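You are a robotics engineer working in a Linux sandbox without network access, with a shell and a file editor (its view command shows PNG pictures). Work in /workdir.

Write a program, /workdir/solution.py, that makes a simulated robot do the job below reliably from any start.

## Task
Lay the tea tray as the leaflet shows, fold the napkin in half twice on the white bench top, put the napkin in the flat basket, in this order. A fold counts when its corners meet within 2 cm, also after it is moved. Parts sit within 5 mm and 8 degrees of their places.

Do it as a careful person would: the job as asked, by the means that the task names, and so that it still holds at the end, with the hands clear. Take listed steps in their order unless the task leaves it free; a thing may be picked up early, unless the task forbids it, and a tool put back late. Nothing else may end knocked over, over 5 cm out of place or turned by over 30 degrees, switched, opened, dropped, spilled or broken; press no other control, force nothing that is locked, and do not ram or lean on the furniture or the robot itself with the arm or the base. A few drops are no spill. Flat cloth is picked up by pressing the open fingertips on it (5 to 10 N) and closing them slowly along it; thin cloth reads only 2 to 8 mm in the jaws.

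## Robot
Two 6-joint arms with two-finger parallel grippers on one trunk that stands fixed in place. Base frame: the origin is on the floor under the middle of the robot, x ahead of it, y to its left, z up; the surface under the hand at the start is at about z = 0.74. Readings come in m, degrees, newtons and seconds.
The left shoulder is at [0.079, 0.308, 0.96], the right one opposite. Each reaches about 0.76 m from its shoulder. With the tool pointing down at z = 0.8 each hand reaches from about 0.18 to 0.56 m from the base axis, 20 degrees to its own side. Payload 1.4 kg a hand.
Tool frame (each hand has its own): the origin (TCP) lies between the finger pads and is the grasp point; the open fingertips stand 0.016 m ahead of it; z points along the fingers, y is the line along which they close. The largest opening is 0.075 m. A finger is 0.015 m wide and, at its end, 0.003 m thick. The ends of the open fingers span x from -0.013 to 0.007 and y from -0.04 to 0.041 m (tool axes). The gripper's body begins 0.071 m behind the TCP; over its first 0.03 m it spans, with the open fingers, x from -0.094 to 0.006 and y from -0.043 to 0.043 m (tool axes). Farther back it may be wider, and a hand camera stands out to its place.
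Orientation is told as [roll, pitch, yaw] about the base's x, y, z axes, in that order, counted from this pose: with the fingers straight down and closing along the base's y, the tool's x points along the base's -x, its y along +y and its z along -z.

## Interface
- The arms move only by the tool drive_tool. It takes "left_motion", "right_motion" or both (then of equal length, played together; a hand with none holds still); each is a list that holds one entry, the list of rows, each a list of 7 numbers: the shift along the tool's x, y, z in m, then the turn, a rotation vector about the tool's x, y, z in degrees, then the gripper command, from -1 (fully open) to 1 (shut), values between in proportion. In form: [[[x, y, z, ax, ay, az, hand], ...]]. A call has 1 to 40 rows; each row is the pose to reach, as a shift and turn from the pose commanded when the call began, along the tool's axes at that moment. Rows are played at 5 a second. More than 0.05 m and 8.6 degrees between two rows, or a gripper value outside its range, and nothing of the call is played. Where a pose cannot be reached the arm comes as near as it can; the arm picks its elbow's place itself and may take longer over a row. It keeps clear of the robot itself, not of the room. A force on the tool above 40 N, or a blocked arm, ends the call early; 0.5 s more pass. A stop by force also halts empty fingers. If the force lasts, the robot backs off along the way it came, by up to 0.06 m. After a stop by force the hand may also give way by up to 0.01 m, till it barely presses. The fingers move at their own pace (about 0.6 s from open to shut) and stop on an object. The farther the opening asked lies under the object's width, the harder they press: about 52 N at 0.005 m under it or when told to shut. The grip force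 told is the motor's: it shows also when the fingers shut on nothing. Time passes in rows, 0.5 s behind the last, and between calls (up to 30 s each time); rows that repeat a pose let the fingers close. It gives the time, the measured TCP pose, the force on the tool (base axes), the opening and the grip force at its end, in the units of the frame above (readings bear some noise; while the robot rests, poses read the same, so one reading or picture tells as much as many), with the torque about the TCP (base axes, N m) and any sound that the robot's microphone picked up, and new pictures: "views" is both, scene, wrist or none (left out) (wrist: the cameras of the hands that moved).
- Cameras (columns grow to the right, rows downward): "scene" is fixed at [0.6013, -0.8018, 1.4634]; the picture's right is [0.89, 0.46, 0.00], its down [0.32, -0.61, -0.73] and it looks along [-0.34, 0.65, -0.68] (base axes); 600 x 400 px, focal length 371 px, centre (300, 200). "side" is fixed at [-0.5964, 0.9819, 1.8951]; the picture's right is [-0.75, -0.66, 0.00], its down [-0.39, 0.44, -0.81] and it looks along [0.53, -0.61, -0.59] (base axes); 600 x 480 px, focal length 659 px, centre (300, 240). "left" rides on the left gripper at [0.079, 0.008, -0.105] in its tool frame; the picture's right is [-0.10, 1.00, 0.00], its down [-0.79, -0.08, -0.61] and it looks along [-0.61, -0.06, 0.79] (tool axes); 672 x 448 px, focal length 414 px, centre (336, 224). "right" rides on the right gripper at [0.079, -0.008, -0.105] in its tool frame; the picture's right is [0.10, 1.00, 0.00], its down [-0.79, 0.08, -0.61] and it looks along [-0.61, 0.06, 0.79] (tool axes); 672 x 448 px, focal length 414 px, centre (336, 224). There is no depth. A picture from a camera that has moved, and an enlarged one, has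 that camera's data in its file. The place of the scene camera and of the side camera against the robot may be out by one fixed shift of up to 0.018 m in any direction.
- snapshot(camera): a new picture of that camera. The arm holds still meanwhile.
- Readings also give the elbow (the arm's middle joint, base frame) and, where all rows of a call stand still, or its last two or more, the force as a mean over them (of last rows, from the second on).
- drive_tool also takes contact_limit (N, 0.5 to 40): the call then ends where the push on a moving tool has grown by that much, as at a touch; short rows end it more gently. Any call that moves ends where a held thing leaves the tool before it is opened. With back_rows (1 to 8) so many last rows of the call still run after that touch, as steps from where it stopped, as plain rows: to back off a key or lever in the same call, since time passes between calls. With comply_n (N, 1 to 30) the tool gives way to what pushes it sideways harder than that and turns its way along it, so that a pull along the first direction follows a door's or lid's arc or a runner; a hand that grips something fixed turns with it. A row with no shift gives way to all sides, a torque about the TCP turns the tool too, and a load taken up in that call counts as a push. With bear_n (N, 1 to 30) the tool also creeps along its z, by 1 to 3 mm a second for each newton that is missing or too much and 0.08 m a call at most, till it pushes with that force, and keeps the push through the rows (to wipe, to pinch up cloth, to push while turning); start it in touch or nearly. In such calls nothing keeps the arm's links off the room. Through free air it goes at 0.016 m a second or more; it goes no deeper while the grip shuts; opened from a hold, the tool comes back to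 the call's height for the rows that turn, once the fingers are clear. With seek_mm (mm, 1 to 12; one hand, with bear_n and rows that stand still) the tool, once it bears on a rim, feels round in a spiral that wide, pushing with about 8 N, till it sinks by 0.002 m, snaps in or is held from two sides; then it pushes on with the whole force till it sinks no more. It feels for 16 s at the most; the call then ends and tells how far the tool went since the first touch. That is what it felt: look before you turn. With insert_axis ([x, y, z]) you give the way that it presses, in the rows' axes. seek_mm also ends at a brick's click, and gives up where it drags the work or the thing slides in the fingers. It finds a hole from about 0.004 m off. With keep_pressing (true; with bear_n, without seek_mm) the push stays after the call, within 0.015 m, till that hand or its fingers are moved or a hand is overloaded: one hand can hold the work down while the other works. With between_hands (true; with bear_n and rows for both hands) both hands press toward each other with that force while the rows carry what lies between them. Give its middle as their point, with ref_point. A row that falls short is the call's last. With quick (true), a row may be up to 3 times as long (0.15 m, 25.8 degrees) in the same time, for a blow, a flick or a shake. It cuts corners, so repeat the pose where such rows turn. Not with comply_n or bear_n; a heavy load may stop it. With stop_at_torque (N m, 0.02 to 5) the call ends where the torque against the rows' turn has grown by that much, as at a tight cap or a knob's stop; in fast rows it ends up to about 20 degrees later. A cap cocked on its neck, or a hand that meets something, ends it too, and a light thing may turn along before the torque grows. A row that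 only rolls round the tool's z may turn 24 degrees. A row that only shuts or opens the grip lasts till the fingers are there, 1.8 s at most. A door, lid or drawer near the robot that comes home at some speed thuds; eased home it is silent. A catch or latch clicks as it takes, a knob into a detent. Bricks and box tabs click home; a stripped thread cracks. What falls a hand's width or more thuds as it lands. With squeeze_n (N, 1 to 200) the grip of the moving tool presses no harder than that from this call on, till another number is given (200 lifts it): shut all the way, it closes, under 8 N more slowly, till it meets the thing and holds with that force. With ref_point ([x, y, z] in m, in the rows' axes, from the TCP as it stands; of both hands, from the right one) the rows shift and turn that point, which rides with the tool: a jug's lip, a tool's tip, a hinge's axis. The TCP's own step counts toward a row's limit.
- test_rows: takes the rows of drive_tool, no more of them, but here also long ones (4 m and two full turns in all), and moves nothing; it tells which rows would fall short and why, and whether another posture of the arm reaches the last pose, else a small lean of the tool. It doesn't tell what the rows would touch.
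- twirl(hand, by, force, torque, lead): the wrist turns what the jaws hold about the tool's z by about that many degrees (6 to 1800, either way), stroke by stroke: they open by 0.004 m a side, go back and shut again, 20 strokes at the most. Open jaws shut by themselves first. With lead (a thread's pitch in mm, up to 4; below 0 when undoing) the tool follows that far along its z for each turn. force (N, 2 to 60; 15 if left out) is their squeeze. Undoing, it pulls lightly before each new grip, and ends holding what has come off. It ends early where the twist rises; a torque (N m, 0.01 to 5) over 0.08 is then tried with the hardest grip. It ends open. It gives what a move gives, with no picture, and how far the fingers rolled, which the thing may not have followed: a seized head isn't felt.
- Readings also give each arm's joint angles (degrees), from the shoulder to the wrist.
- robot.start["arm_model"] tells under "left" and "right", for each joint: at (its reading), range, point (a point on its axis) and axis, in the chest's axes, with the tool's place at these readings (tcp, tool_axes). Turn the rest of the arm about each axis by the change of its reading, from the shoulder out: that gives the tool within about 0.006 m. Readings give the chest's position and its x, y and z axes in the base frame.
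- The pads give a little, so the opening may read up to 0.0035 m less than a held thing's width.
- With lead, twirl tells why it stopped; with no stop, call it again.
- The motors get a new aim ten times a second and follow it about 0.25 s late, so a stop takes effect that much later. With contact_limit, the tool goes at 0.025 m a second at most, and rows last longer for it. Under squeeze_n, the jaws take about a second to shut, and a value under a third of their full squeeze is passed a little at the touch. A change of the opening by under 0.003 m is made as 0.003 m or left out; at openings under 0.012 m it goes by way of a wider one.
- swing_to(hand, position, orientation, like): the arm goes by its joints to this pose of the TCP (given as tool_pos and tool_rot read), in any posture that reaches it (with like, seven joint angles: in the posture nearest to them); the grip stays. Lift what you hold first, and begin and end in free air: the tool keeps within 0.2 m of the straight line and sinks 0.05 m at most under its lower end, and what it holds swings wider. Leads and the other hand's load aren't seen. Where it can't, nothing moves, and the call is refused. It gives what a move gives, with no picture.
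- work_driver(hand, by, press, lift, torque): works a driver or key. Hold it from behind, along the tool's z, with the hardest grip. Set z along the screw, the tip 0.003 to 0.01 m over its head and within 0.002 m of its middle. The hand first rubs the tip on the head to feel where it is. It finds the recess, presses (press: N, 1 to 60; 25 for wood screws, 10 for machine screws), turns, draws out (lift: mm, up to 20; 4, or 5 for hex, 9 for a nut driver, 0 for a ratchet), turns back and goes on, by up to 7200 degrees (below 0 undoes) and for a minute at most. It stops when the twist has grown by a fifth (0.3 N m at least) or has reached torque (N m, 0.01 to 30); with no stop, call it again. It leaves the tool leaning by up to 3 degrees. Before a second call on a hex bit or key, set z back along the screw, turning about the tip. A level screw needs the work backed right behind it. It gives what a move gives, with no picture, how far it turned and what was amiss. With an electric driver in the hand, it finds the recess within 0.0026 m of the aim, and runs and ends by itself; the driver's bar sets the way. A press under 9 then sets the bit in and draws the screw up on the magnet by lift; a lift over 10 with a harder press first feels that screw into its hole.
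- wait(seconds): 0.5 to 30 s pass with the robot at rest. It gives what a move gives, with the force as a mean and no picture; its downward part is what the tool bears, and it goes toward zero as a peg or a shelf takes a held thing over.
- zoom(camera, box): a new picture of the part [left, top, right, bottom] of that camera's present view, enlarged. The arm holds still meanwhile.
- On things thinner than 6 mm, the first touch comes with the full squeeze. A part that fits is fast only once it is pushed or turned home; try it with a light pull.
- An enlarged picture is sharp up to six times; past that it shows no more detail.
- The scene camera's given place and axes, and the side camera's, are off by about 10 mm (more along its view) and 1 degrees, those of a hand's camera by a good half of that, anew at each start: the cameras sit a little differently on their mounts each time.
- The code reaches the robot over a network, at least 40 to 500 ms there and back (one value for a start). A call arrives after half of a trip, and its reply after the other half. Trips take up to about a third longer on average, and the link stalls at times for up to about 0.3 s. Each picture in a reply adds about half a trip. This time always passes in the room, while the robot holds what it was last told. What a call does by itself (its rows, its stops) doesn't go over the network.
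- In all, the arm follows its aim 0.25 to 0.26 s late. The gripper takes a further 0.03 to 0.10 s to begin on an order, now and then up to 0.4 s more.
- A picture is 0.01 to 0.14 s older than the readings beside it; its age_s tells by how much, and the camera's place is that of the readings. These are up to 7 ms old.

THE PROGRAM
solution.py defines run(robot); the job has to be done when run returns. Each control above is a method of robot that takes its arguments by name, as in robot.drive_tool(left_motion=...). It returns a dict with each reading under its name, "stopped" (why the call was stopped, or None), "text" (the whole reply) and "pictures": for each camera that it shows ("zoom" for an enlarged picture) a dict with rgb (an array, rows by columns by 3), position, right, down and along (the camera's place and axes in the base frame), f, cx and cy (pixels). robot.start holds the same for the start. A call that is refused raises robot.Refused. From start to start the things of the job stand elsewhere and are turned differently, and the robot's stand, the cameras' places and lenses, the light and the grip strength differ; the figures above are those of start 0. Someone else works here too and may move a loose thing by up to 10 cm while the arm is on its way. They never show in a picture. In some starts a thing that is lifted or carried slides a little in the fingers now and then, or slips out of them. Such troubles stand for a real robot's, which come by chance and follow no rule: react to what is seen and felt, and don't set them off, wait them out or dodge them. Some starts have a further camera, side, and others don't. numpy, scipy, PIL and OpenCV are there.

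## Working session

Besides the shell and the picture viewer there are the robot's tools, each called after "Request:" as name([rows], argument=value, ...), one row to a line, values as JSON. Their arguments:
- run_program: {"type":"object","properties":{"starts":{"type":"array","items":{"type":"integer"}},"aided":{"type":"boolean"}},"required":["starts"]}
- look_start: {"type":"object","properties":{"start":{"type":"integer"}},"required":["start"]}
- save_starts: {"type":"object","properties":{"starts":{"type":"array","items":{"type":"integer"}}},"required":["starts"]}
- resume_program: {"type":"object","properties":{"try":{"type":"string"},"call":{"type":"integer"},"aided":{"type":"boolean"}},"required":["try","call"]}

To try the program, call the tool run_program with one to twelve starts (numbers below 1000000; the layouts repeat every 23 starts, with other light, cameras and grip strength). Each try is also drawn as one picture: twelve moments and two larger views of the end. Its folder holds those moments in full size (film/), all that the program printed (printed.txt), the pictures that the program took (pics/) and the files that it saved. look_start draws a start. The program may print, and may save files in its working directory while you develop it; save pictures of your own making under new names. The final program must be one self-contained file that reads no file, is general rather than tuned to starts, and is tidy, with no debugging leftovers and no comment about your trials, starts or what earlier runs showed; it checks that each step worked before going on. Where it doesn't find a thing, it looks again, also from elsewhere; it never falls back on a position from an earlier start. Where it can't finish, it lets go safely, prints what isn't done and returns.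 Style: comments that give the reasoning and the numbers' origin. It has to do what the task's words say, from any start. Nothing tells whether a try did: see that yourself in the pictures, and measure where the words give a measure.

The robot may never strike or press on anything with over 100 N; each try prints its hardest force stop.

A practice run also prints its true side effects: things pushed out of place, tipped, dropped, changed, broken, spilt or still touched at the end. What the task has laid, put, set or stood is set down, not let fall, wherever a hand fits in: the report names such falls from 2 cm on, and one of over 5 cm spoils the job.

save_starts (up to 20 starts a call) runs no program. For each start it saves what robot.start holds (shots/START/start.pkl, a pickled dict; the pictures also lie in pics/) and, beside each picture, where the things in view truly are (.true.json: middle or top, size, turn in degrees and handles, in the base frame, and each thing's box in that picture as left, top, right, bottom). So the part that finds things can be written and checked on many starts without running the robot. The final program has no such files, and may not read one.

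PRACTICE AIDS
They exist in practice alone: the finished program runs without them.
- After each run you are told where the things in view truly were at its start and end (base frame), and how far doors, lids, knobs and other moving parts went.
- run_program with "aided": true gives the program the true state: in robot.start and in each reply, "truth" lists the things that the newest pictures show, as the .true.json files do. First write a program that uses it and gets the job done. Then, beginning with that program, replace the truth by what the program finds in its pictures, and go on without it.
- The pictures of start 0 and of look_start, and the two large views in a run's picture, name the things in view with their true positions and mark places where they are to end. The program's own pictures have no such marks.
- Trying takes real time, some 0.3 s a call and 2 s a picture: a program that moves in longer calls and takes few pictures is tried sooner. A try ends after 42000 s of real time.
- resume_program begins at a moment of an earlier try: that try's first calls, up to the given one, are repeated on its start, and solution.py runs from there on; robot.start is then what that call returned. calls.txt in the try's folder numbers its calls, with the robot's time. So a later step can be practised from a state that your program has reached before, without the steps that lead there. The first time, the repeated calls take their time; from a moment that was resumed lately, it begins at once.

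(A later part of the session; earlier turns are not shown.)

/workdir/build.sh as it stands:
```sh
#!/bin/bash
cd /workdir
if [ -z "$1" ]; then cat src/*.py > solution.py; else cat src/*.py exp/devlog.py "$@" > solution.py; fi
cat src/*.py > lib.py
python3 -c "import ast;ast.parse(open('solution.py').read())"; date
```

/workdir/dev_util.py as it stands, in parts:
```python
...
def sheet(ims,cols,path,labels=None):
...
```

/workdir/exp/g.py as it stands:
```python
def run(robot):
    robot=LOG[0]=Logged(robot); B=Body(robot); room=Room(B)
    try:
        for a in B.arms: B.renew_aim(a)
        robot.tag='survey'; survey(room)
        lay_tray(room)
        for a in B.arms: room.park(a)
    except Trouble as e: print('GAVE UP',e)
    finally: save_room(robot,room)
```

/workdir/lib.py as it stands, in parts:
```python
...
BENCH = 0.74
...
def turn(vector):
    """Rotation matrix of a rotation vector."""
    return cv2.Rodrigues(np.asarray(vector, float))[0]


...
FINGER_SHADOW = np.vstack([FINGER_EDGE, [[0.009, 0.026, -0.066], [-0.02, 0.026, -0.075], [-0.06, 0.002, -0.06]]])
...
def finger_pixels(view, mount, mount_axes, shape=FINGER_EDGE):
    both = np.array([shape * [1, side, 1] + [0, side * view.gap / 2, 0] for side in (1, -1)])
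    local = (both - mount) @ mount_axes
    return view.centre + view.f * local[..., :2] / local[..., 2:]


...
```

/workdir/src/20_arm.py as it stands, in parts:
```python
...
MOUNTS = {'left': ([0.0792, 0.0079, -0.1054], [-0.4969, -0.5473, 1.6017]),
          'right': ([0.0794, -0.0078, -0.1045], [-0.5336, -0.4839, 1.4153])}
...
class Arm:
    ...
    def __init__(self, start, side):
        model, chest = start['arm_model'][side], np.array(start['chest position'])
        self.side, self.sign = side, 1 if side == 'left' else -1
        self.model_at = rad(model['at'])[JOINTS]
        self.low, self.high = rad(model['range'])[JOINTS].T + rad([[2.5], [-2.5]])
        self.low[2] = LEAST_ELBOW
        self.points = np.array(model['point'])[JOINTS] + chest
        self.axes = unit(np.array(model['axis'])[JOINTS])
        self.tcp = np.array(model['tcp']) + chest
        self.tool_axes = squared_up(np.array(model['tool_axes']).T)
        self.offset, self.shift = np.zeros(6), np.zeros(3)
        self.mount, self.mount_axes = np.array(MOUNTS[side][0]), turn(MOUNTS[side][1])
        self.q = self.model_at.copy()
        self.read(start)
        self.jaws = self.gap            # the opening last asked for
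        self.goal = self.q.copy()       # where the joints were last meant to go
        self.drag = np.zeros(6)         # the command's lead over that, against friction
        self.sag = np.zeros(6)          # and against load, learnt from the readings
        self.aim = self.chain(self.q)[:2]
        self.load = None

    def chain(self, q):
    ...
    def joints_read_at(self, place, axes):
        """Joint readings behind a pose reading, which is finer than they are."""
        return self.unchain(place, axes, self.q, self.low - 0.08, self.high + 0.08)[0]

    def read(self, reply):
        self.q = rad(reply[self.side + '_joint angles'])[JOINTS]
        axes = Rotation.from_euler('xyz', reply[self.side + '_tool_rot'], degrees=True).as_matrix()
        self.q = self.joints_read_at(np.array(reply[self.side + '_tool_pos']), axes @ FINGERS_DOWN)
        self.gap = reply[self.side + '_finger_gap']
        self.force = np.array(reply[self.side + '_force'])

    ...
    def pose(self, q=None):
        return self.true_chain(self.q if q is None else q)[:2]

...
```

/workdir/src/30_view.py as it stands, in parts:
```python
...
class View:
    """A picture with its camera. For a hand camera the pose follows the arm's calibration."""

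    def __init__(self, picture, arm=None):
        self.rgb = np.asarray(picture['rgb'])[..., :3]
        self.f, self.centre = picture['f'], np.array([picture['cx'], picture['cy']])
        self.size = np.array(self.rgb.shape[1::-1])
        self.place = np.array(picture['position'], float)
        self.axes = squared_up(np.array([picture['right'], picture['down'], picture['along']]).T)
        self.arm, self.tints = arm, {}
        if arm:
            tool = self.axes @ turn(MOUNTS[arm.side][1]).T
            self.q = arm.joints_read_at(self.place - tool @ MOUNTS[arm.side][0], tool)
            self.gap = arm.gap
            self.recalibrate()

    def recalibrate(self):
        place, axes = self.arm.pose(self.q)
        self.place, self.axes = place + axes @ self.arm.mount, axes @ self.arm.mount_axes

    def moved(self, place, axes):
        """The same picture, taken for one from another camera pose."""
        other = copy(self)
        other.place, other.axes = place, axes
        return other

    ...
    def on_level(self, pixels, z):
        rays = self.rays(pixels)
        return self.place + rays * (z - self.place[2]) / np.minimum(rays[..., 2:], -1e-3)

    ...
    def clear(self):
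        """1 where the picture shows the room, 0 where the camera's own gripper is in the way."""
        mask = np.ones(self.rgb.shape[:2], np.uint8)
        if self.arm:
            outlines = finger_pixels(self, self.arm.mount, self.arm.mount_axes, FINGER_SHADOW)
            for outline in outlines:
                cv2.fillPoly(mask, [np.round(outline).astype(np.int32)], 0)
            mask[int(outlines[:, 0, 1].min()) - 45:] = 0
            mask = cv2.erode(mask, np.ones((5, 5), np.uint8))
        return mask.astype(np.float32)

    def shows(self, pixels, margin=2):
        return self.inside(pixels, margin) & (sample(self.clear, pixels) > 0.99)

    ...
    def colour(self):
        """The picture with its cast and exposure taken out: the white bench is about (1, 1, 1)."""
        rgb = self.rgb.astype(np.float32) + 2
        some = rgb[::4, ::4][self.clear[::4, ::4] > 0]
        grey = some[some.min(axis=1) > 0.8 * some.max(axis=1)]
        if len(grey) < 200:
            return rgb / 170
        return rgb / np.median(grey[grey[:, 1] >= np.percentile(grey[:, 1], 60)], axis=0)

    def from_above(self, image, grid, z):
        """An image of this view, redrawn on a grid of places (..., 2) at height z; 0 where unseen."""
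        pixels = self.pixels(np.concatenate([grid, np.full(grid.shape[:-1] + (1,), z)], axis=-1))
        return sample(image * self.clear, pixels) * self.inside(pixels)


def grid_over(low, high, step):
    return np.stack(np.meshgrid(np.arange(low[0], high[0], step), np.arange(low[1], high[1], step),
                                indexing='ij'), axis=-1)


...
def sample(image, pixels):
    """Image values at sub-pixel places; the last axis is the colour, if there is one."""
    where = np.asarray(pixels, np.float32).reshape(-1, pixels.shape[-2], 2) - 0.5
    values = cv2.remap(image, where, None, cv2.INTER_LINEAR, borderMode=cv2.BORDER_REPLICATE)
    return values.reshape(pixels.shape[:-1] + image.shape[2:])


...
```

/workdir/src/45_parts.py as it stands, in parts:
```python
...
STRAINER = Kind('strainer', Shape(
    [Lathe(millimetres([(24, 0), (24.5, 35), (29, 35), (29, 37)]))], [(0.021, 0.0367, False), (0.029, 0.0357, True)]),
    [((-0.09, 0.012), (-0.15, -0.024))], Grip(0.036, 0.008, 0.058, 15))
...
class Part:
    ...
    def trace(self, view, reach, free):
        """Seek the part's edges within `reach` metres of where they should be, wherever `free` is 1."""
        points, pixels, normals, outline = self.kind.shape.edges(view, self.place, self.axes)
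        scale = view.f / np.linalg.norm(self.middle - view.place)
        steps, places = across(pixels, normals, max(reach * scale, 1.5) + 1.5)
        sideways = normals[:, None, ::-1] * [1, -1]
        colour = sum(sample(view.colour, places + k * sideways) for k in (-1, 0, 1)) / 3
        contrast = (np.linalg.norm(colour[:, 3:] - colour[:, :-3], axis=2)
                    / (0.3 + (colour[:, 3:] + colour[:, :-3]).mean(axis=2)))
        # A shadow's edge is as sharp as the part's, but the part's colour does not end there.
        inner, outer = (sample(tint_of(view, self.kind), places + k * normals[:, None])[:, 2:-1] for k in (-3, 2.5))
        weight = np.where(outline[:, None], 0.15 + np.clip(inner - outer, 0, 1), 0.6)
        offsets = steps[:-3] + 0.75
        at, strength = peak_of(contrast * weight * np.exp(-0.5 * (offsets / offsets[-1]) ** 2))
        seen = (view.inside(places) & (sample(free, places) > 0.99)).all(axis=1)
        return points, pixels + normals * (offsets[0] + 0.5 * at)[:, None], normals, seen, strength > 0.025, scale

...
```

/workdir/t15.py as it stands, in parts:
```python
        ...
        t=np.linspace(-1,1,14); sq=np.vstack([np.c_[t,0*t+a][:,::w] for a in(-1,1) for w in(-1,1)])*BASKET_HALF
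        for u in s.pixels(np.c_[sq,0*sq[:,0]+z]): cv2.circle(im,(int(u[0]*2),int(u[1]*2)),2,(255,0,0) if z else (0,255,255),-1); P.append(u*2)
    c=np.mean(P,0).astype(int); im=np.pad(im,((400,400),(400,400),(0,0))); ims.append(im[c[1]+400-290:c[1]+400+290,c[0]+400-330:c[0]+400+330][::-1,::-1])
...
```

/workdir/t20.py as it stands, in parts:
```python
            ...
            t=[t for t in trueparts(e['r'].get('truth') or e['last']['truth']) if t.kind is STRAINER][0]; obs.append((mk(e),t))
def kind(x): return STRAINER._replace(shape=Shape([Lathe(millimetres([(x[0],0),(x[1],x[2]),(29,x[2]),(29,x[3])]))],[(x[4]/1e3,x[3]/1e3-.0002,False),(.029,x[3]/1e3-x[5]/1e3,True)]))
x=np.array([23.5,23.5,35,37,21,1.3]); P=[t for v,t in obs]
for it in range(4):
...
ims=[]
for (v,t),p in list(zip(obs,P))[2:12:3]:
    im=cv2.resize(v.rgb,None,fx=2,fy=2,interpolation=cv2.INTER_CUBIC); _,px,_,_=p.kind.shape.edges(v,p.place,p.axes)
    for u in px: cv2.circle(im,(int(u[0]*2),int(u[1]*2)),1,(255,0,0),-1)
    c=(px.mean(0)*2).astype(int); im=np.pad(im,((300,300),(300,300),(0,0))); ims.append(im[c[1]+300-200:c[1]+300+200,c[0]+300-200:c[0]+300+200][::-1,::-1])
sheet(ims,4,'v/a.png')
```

View /workdir/v/a.png

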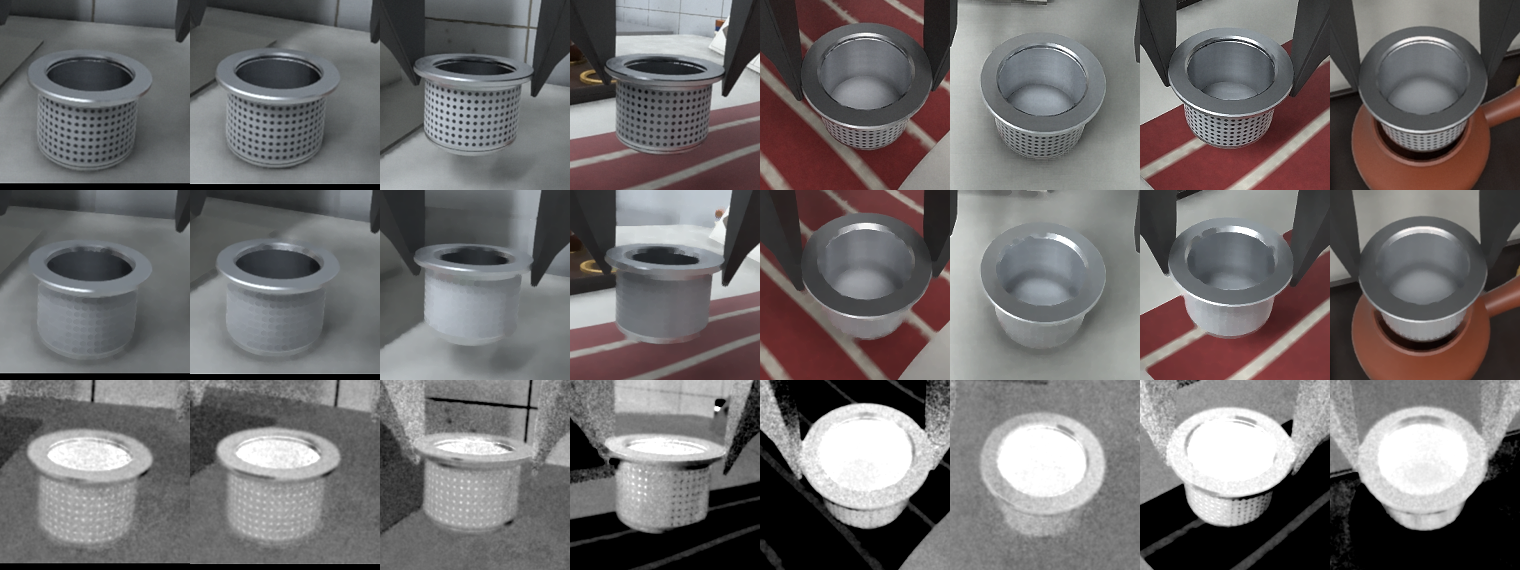

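```bash
cd /workdir && python3 - <<'E'
s=open('src/30_view.py').read()
a=s.index("        rgb = self.rgb.astype(np.float32) + 2"); b=s.index("    def from_above(")
s=s[:a]+'''        rgb = self.rgb.astype(np.float32) + 2
        pixels = grid_over([2, 2], self.size, 4)
        spots = self.on_level(pixels, BENCH)
        on_bench = (spots[..., 0] > 0.2) & (spots[..., 0] < 0.85) & (abs(spots[..., 1]) < 0.75) & self.shows(pixels)
        some = sample(rgb, pixels)[on_bench]
        grey = some[(some.min(axis=1) > 0.8 * some.max(axis=1)) & (some[:, 1] > 0.45 * self.arm.white[1])]
        if len(grey) > 500:
            self.arm.white = np.median(grey[grey[:, 1] >= np.percentile(grey[:, 1], 50)], axis=0)
        return rgb / self.arm.white

'''+s[b:]
s=s.replace('''    """A picture with its camera. For a hand camera the pose follows the arm's calibration."""

    def __init__(self, picture, arm=None):''','''    """A hand camera's picture; its pose follows the arm's calibration."""

    def __init__(self, picture, arm):''')
s=s.replace('''        if arm:
            tool = self.axes @ turn(MOUNTS[arm.side][1]).T
            self.q = arm.joints_read_at(self.place - tool @ MOUNTS[arm.side][0], tool)
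            self.gap = arm.gap
            self.recalibrate()
''','''        tool = self.axes @ turn(MOUNTS[arm.side][1]).T
        self.q, self.gap = arm.joints_read_at(self.place - tool @ MOUNTS[arm.side][0], tool), arm.gap
        self.recalibrate()
''')
s=s.replace('''        if self.arm:
            outlines = finger_pixels(self, self.arm.mount, self.arm.mount_axes, FINGER_SHADOW)
            for outline in outlines:
                cv2.fillPoly(mask, [np.round(outline).astype(np.int32)], 0)
            mask[int(outlines[:, 0, 1].min()) - 45:] = 0
            mask = cv2.erode(mask, np.ones((5, 5), np.uint8))
        return mask.astype(np.float32)
''','''        outlines = finger_pixels(self, self.arm.mount, self.arm.mount_axes, FINGER_SHADOW)
        for outline in outlines:
            cv2.fillPoly(mask, [np.round(outline).astype(np.int32)], 0)
        mask[int(outlines[:, 0, 1].min()) - 45:] = 0
        return cv2.erode(mask, np.ones((5, 5), np.uint8)).astype(np.float32)
''')
s=s.replace('''        """The same picture, taken for one from another camera pose."""
        other = copy(self)
        other.place, other.axes = place, axes
''','''        """The same picture, taken for one from another camera pose."""
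        other = copy(self)
        other.place, other.axes, other.colour = place, axes, self.colour
''')
open('src/30_view.py','w').write(s)
s=open('src/20_arm.py').read()
s=s.replace("        self.load = None\n","        self.load = self.held = None    # the part in the fingers, and its pose in the tool frame\n        self.white = np.full(3, 150, np.float32)  # the bench as this hand's camera last saw it\n")
open('src/20_arm.py','w').write(s)
s=open('src/45_parts.py').read()
s=s.replace('''        # A shadow's edge is as sharp''','''        if self.kind.name == 'strainer':
            # Steel is as bright as the bench and dotted with holes, but a little bluer all over.
            blue = cv2.GaussianBlur(colour @ np.float32([-0.5, -0.5, 1]), (9, 3), 1.5)
            contrast = 0.1 * np.log1p(np.maximum(blue[:, :-3] - blue[:, 3:], 0) / 0.01)
        # A shadow's edge is as sharp''')
s=s.replace("(9, 3), 1.5)","(9, 1), 1.5)")
s=s.replace("[(24, 0), (24.5, 35), (29, 35), (29, 37)]))], [(0.021, 0.0367, False), (0.029, 0.0357, True)])","[(24, 0), (24.5, 35), (29, 35), (29, 37)]))], [(0.021, 0.0367, False)])")
open('src/45_parts.py','w').write(s)
s=open('t20.py').read()
s=s.replace(",(.029,x[3]/1e3-x[5]/1e3,True)]","]").replace("[23.5,23.5,35,37,21,1.3]","[23.5,23.5,34.5,37,21,1.3]").replace("list(zip(obs,P))[2:12:3]","list(zip(obs,P))[0:14:2]").replace("sheet(ims,4","sheet([cv2.resize(i,(300,300),interpolation=cv2.INTER_AREA) for i in ims],4").replace("(int(u[0]*2),int(u[1]*2)),1,","(int(u[0]*2),int(u[1]*2)),2,")
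open('t20.py','w').write(s)
E
./build.sh exp/g.py; python3 t20.py
```

```text
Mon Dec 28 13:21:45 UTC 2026
[23.5 23.5 34.5 37.  21.   1.3] [0.45, 0.48, 0.45, 0.42, 0.36, 0.74, 0.75, 0.72, 0.79, 0.64, 0.62, 0.75, 0.79, 0.65]
[23.266 23.06  32.757 34.288 20.498  1.3  ] [0.6, 0.58, 0.57, 0.46, 0.38, 0.77, 0.78, 0.85, 0.88, 0.68, 0.69, 0.72, 0.78, 0.87]
[23.141 22.896 32.417 33.27  20.275  1.3  ] [0.6, 0.57, 0.56, 0.48, 0.4, 0.77, 0.81, 0.97, 0.85, 0.7, 0.71, 0.7, 0.78, 0.91]
[23.106 22.83  32.412 32.611 20.13   1.3  ] [0.59, 0.54, 0.55, 0.49, 0.41, 0.79, 0.82, 0.97, 0.83, 0.69, 0.73, 0.69, 0.81, 0.89]
[22.996 23.056 32.102 33.076 20.087  1.3  ]
```

View /workdir/v/a.png

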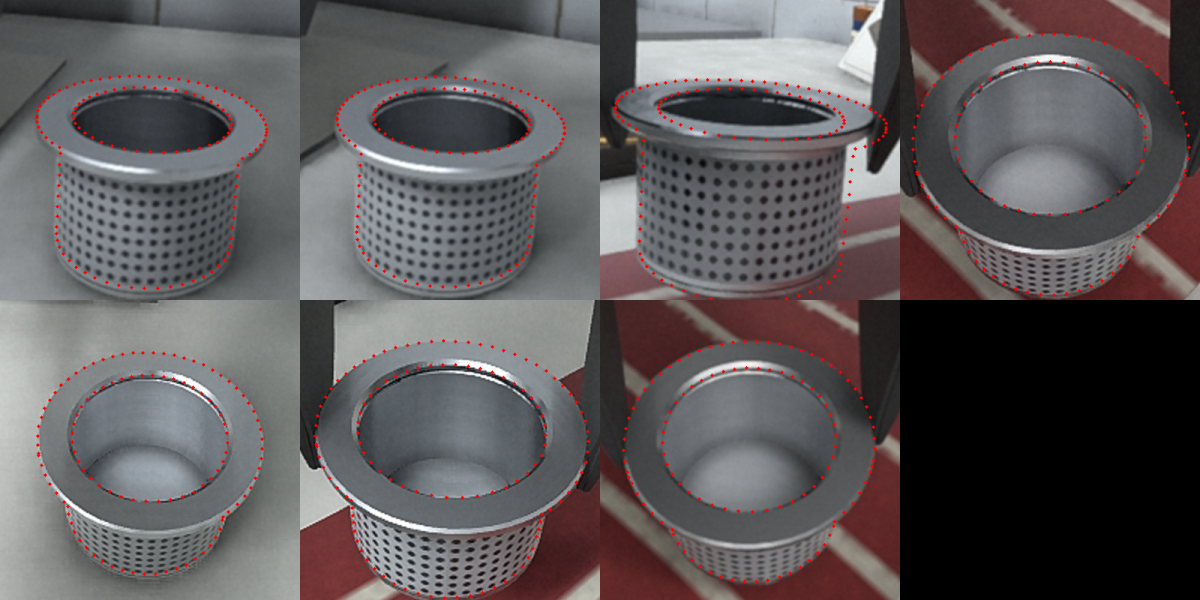

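```bash
cd /workdir && ls && wc -l src/*.py && cat build.sh
```

```text
build.sh
cal1.py
cal2.py
cal3.py
cal4.py
caldata.pkl
caldata2.pkl
dev_util.py
exp
fake.py
fing.pkl
fing.py
fr.py
lay.py
leaf.pkl
lib.py
pics
runs
sh.py
shapes.pkl
shapeviews.pkl
shots
show.py
shp.py
shpfit.py
solution.py
src
start0
sv.py
t1.py
t10.py
t11.py
t12.py
t13.py
t14.py
t15.py
t16.py
t17.py
t18.py
t19.py
t2.py
t20.py
t21.py
t3.py
t4.py
t5.py
t6.py
t7.py
t8.py
t9.py
v
   71 src/10_geometry.py
  129 src/20_arm.py
   88 src/25_body.py
  112 src/30_view.py
  244 src/35_calibrate.py
   98 src/40_shapes.py
  217 src/45_parts.py
   40 src/47_leaflet.py
  182 src/50_room.py
   94 src/60_survey.py
  347 src/70_tray.py
 1622 total
#!/bin/bash
cd /workdir
if [ -z "$1" ]; then cat src/*.py > solution.py; else cat src/*.py exp/devlog.py "$@" > solution.py; fi
cat src/*.py > lib.py
python3 -c "import ast;ast.parse(open('solution.py').read())"; date
```

```bash
cd /workdir && cat src/00*.py src/10_geometry.py src/20_arm.py src/25_body.py
```

```text
from collections import namedtuple
from copy import copy
from functools import cached_property, partial
from itertools import product

import cv2
import numpy as np
from scipy.optimize import least_squares
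from scipy.spatial import cKDTree
from scipy.spatial.distance import cdist
from scipy.spatial.transform import Rotation

BENCH = 0.74
UP = np.array([0.0, 0.0, 1.0])
FINGERS_DOWN = np.diag([-1.0, 1.0, -1.0])
rad = np.radians


class Trouble(Exception):
    """A step did not work; the caller may look again and retry."""


def turn(vector):
    """Rotation matrix of a rotation vector."""
    return cv2.Rodrigues(np.asarray(vector, float))[0]


def turn_of(matrix):
    """Rotation vector of a rotation matrix."""
    return Rotation.from_matrix(matrix).as_rotvec()


def about_z(angle):
    return turn([0.0, 0.0, angle])


def hand_axes(yaw, tilt):
    """Tool axes with level jaws, the fingers leaning by tilt toward the compass direction yaw."""
    return about_z(yaw) @ turn([0.0, -tilt, 0.0]) @ FINGERS_DOWN


def wrapped(angle):
    return (angle + np.pi) % (2 * np.pi) - np.pi


def heading(vector):
    return np.arctan2(vector[1], vector[0])


def flat(angle):
    return np.array([np.cos(angle), np.sin(angle), 0.0])


def unit(vector):
    return vector / np.linalg.norm(vector, axis=-1, keepdims=True)


def at_height(point, z):
    return np.array([point[0], point[1], z])


def apart(a, b):
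    """Distance of two points as seen from above."""
    return float(np.hypot(a[0] - b[0], a[1] - b[1]))


def squared_up(matrix):
    u, _, v = np.linalg.svd(matrix)
    return u @ v


# ---------------------------------------------------------------- the arms

JOINTS = [0, 1, 3, 4, 5, 6]  # the third of the seven readings is not a joint
FULL_GAP = 0.075
# Nominal place and rotation vector of each hand camera in its tool frame.
MOUNTS = {'left': ([0.0792, 0.0079, -0.1054], [-0.4969, -0.5473, 1.6017]),
          'right': ([0.0794, -0.0078, -0.1045], [-0.5336, -0.4839, 1.4153])}
# How far each joint trails its command when it slides (friction over stiffness).
FRICTION = rad([0.24, 0.65, 0.55, 0.42, 0.40, 0.40])
# How far each joint gives beyond its reading, per metre of lever to the hand's weight.
GIVE = np.array([0.0, 0.02, 0.0, 0.18, 0.2, 0.0])
# The elbow is straight at 14 degrees; near that the arm can no longer correct its reach.
LEAST_ELBOW = rad(19)


class Arm:
    """Kinematics, calibration and state of one arm.

    Joint angles are always the motors' readings. Poses are true ones: the
    wrist sits some degrees off its readings and the whole arm a few
    centimetres off its place, which `offset` and `shift` make good.
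    """

    def __init__(self, start, side):
        model, chest = start['arm_model'][side], np.array(start['chest position'])
        self.side, self.sign = side, 1 if side == 'left' else -1
        self.model_at = rad(model['at'])[JOINTS]
        self.low, self.high = rad(model['range'])[JOINTS].T + rad([[2.5], [-2.5]])
        self.low[2] = LEAST_ELBOW
        self.points = np.array(model['point'])[JOINTS] + chest
        self.axes = unit(np.array(model['axis'])[JOINTS])
        self.tcp = np.array(model['tcp']) + chest
        self.tool_axes = squared_up(np.array(model['tool_axes']).T)
        self.offset, self.shift = np.zeros(6), np.zeros(3)
        self.mount, self.mount_axes = np.array(MOUNTS[side][0]), turn(MOUNTS[side][1])
        self.q = self.model_at.copy()
        self.read(start)
        self.jaws = self.gap            # the opening last asked for
        self.goal = self.q.copy()       # where the joints were last meant to go
        self.drag = np.zeros(6)         # the command's lead over that, against friction
        self.sag = np.zeros(6)          # and against load, learnt from the readings
        self.aim = self.chain(self.q)[:2]
        self.load = self.held = None    # the part in the fingers, and its pose in the tool frame
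        self.white = np.full(3, 150, np.float32)  # the bench as this hand's camera last saw it

    def chain(self, q):
        """Tool place and axes, and each joint's point and axis, of the ideal arm."""
        axes, place = np.eye(3), np.zeros(3)
        points, directions = np.empty((6, 3)), np.empty((6, 3))
        for i in range(6):
            point = self.points[i]
            points[i], directions[i] = axes @ point + place, axes @ self.axes[i]
            step = turn(self.axes[i] * (q[i] - self.model_at[i]))
            place, axes = place + axes @ (point - step @ point), axes @ step
        return axes @ self.tcp + place, axes @ self.tool_axes, points, directions

    def unchain(self, place, axes, seed, low, high):
        """Joint angles of the ideal arm for a pose, and how far they miss it."""
        q, miss = np.clip(seed, low, high), np.inf
        for _ in range(40):
            p, r, points, directions = self.chain(q)
            error = np.r_[place - p, 0.2 * turn_of(axes @ r.T)]
            before, miss = miss, np.linalg.norm(error)
            if miss < 3e-5 or abs(before - miss) < 2e-3 * miss:
                break
            jacobian = np.vstack([np.cross(directions, p - points).T, 0.2 * directions.T])
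            step = np.linalg.solve(jacobian.T @ jacobian + 1e-5 * np.eye(6), jacobian.T @ error)
            q = np.clip(q + step * min(1.0, 0.5 / (abs(step).max() + 1e-9)), low, high)
        return q, miss

    def joints_read_at(self, place, axes):
        """Joint readings behind a pose reading, which is finer than they are."""
        return self.unchain(place, axes, self.q, self.low - 0.08, self.high + 0.08)[0]

    def read(self, reply):
        self.q = rad(reply[self.side + '_joint angles'])[JOINTS]
        axes = Rotation.from_euler('xyz', reply[self.side + '_tool_rot'], degrees=True).as_matrix()
        self.q = self.joints_read_at(np.array(reply[self.side + '_tool_pos']), axes @ FINGERS_DOWN)
        self.gap = reply[self.side + '_finger_gap']
        self.force = np.array(reply[self.side + '_force'])

    def give(self, q):
        place, axes, points, directions = self.chain(q)
        lever = place - 0.1 * axes[:, 2] - points
        return GIVE * (directions[:, 1] * lever[:, 0] - directions[:, 0] * lever[:, 1])

    def true_chain(self, q):
        place, axes, points, _ = self.chain(q + self.offset + self.give(q + self.offset))
        return place + self.shift, axes, points + self.shift

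    def pose(self, q=None):
        return self.true_chain(self.q if q is None else q)[:2]

    def bearing(self, place):
        """Compass direction and distance of a place from the shoulder's upright axis."""
        way = place - self.shift - self.points[0]
        return heading(way), np.hypot(way[0], way[1])

    def solve(self, place, axes, seed=None):
        """Joint readings that put the tool truly at this pose, or None."""
        if seed is None:
            azimuth = self.bearing(place)[0]
            twist = wrapped(heading(axes[:, 1]) - np.pi / 2 - azimuth)
            seed = np.array([-self.sign * azimuth, 0.6, 1.4, 0.9, np.pi / 2, self.sign * twist])
        q, miss = self.unchain(place - self.shift, axes, seed + self.offset,
                               self.low + self.offset, self.high + self.offset)
        return q - self.offset - self.give(q - self.give(q)) if miss < 3e-4 else None

    def rows(self, track, gaps):
        """drive_tool rows for a track of joint angles, led ahead by friction and sag."""
        place, axes = self.aim
        rows = []
        for q, gap in zip(track, gaps):
            self.drag = np.clip(self.drag + 6 * (q - self.goal), -FRICTION, FRICTION)
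            self.goal = q
            self.aim = self.chain(np.clip(q + self.drag + self.sag, self.low - 0.035, self.high + 0.035))[:2]
            rows.append([*(axes.T @ (self.aim[0] - place)), *np.degrees(turn_of(axes.T @ self.aim[1])),
                         np.clip(1 - 2 * gap / FULL_GAP, -1, 1)])
        self.jaws = gaps[-1]
        return [[[float(value) for value in row] for row in rows]]

    def learn_miss(self):
        """Lead the next command by what the last one missed; a joint that must turn back crosses its friction."""
        miss = self.goal - self.q
        back = (miss * self.drag < 0) & (abs(miss) > rad(0.12))
        self.drag[back] = 0.5 * FRICTION[back] * np.sign(miss[back])
        self.sag = np.clip(self.sag + 0.9 * miss, -rad(4), rad(4))


class Body:
    """Moves the arms and takes their pictures."""

    def __init__(self, robot):
        self.robot = robot
        self.left, self.right = self.arms = Arm(robot.start, 'left'), Arm(robot.start, 'right')

    def other(self, arm):
        return self.right if arm is self.left else self.left

    def take(self, reply):
        for arm in self.arms:
            arm.read(reply)
        return reply

    def play(self, tracks, gaps=None, **options):
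        """Play joint tracks ({arm: rows}) of equal length; gaps gives each arm's opening, row by row."""
        count = len(next(iter(tracks.values())))
        gaps = {arm: np.broadcast_to((gaps or {}).get(arm, arm.jaws), count) for arm in tracks}
        for first in range(0, count, 40):
            part = slice(first, first + 40)
            motions = {arm.side + '_motion': arm.rows(tracks[arm][part], gaps[arm][part]) for arm in tracks}
            reply = self.take(self.robot.drive_tool(**motions, **options))
            if reply['stopped'] or 'out of reach' in reply['text']:
                for arm in tracks:
                    self.lose_aim(arm)
                return False
        return True

    @staticmethod
    def lose_aim(arm):
        """After a stop the robot's command lies about where the arm is."""
        arm.goal, arm.drag, arm.sag = arm.q.copy(), np.zeros(6), np.zeros(6)
        arm.aim = arm.chain(arm.q)[:2]

    def renew_aim(self, arm):
        """In free air, command the present pose outright, so that the command is known again."""
        place, axes = arm.chain(arm.q)[:2]
        angles = Rotation.from_matrix(axes @ FINGERS_DOWN).as_euler('xyz', degrees=True)
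        self.lose_aim(arm)
        try:
            self.take(self.robot.swing_to(hand=arm.side, position=place.tolist(), orientation=angles.tolist(),
                                          like=np.insert(np.degrees(arm.q), 2, 0.0).tolist()))
        except self.robot.Refused:
            pass

    def settle(self, arms, within=0.001, tries=4):
        """Nudge the command till the readings are at the goal."""
        for _ in range(tries):
            off = [arm for arm in arms if np.linalg.norm(arm.pose()[0] - arm.pose(arm.goal)[0]) > within]
            if not off:
                break
            for arm in off:
                arm.learn_miss()
            self.play({arm: [arm.goal] for arm in off})

    def look(self, arm):
        picture = self.robot.snapshot(camera=arm.side)['pictures'][arm.side]
        return View(picture, arm)


def paced(arm, corners, step, sweep=rad(6.5)):
    """Rows through joint postures, at most `step` metres and `sweep` apart, easing in and out."""
    fine = np.vstack([corners[:1]] + [np.linspace(a, b, 2 + int(abs(b - a).max() / 0.1))[1:]
                                      for a, b in zip(corners, corners[1:])])
    poses = [arm.pose(q) for q in fine]
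    lengths = [max(np.linalg.norm(b[0] - a[0]) / step, np.linalg.norm(turn_of(b[1] @ a[1].T)) / sweep, 1e-6)
               for a, b in zip(poses, poses[1:])]
    along = np.r_[0, np.cumsum(lengths)]
    count = int(np.ceil(along[-1] + 1))
    speeds = np.minimum(1, 0.5 * np.minimum(np.arange(1, count + 1), np.arange(count, 0, -1)))
    marks = np.cumsum(speeds) / speeds.sum() * along[-1]
    return np.array([np.interp(marks, along, column) for column in fine.T]).T


def straight(arm, start, place, axes, spacing=0.015):
    """Postures along a straight line from posture `start` to a pose, or None."""
    p, r = arm.pose(start)
    swing = turn_of(axes @ r.T)
    count = int(max(np.linalg.norm(place - p) / spacing, np.linalg.norm(swing) / 0.12)) + 1
    track = [start]
    for t in np.arange(1, count + 1) / count:
        track.append(arm.solve(p + t * (place - p), turn(t * swing) @ r, track[-1]))
        if track[-1] is None:
            return None
    return track

cat: 'src/00*.py': No such file or directory
```

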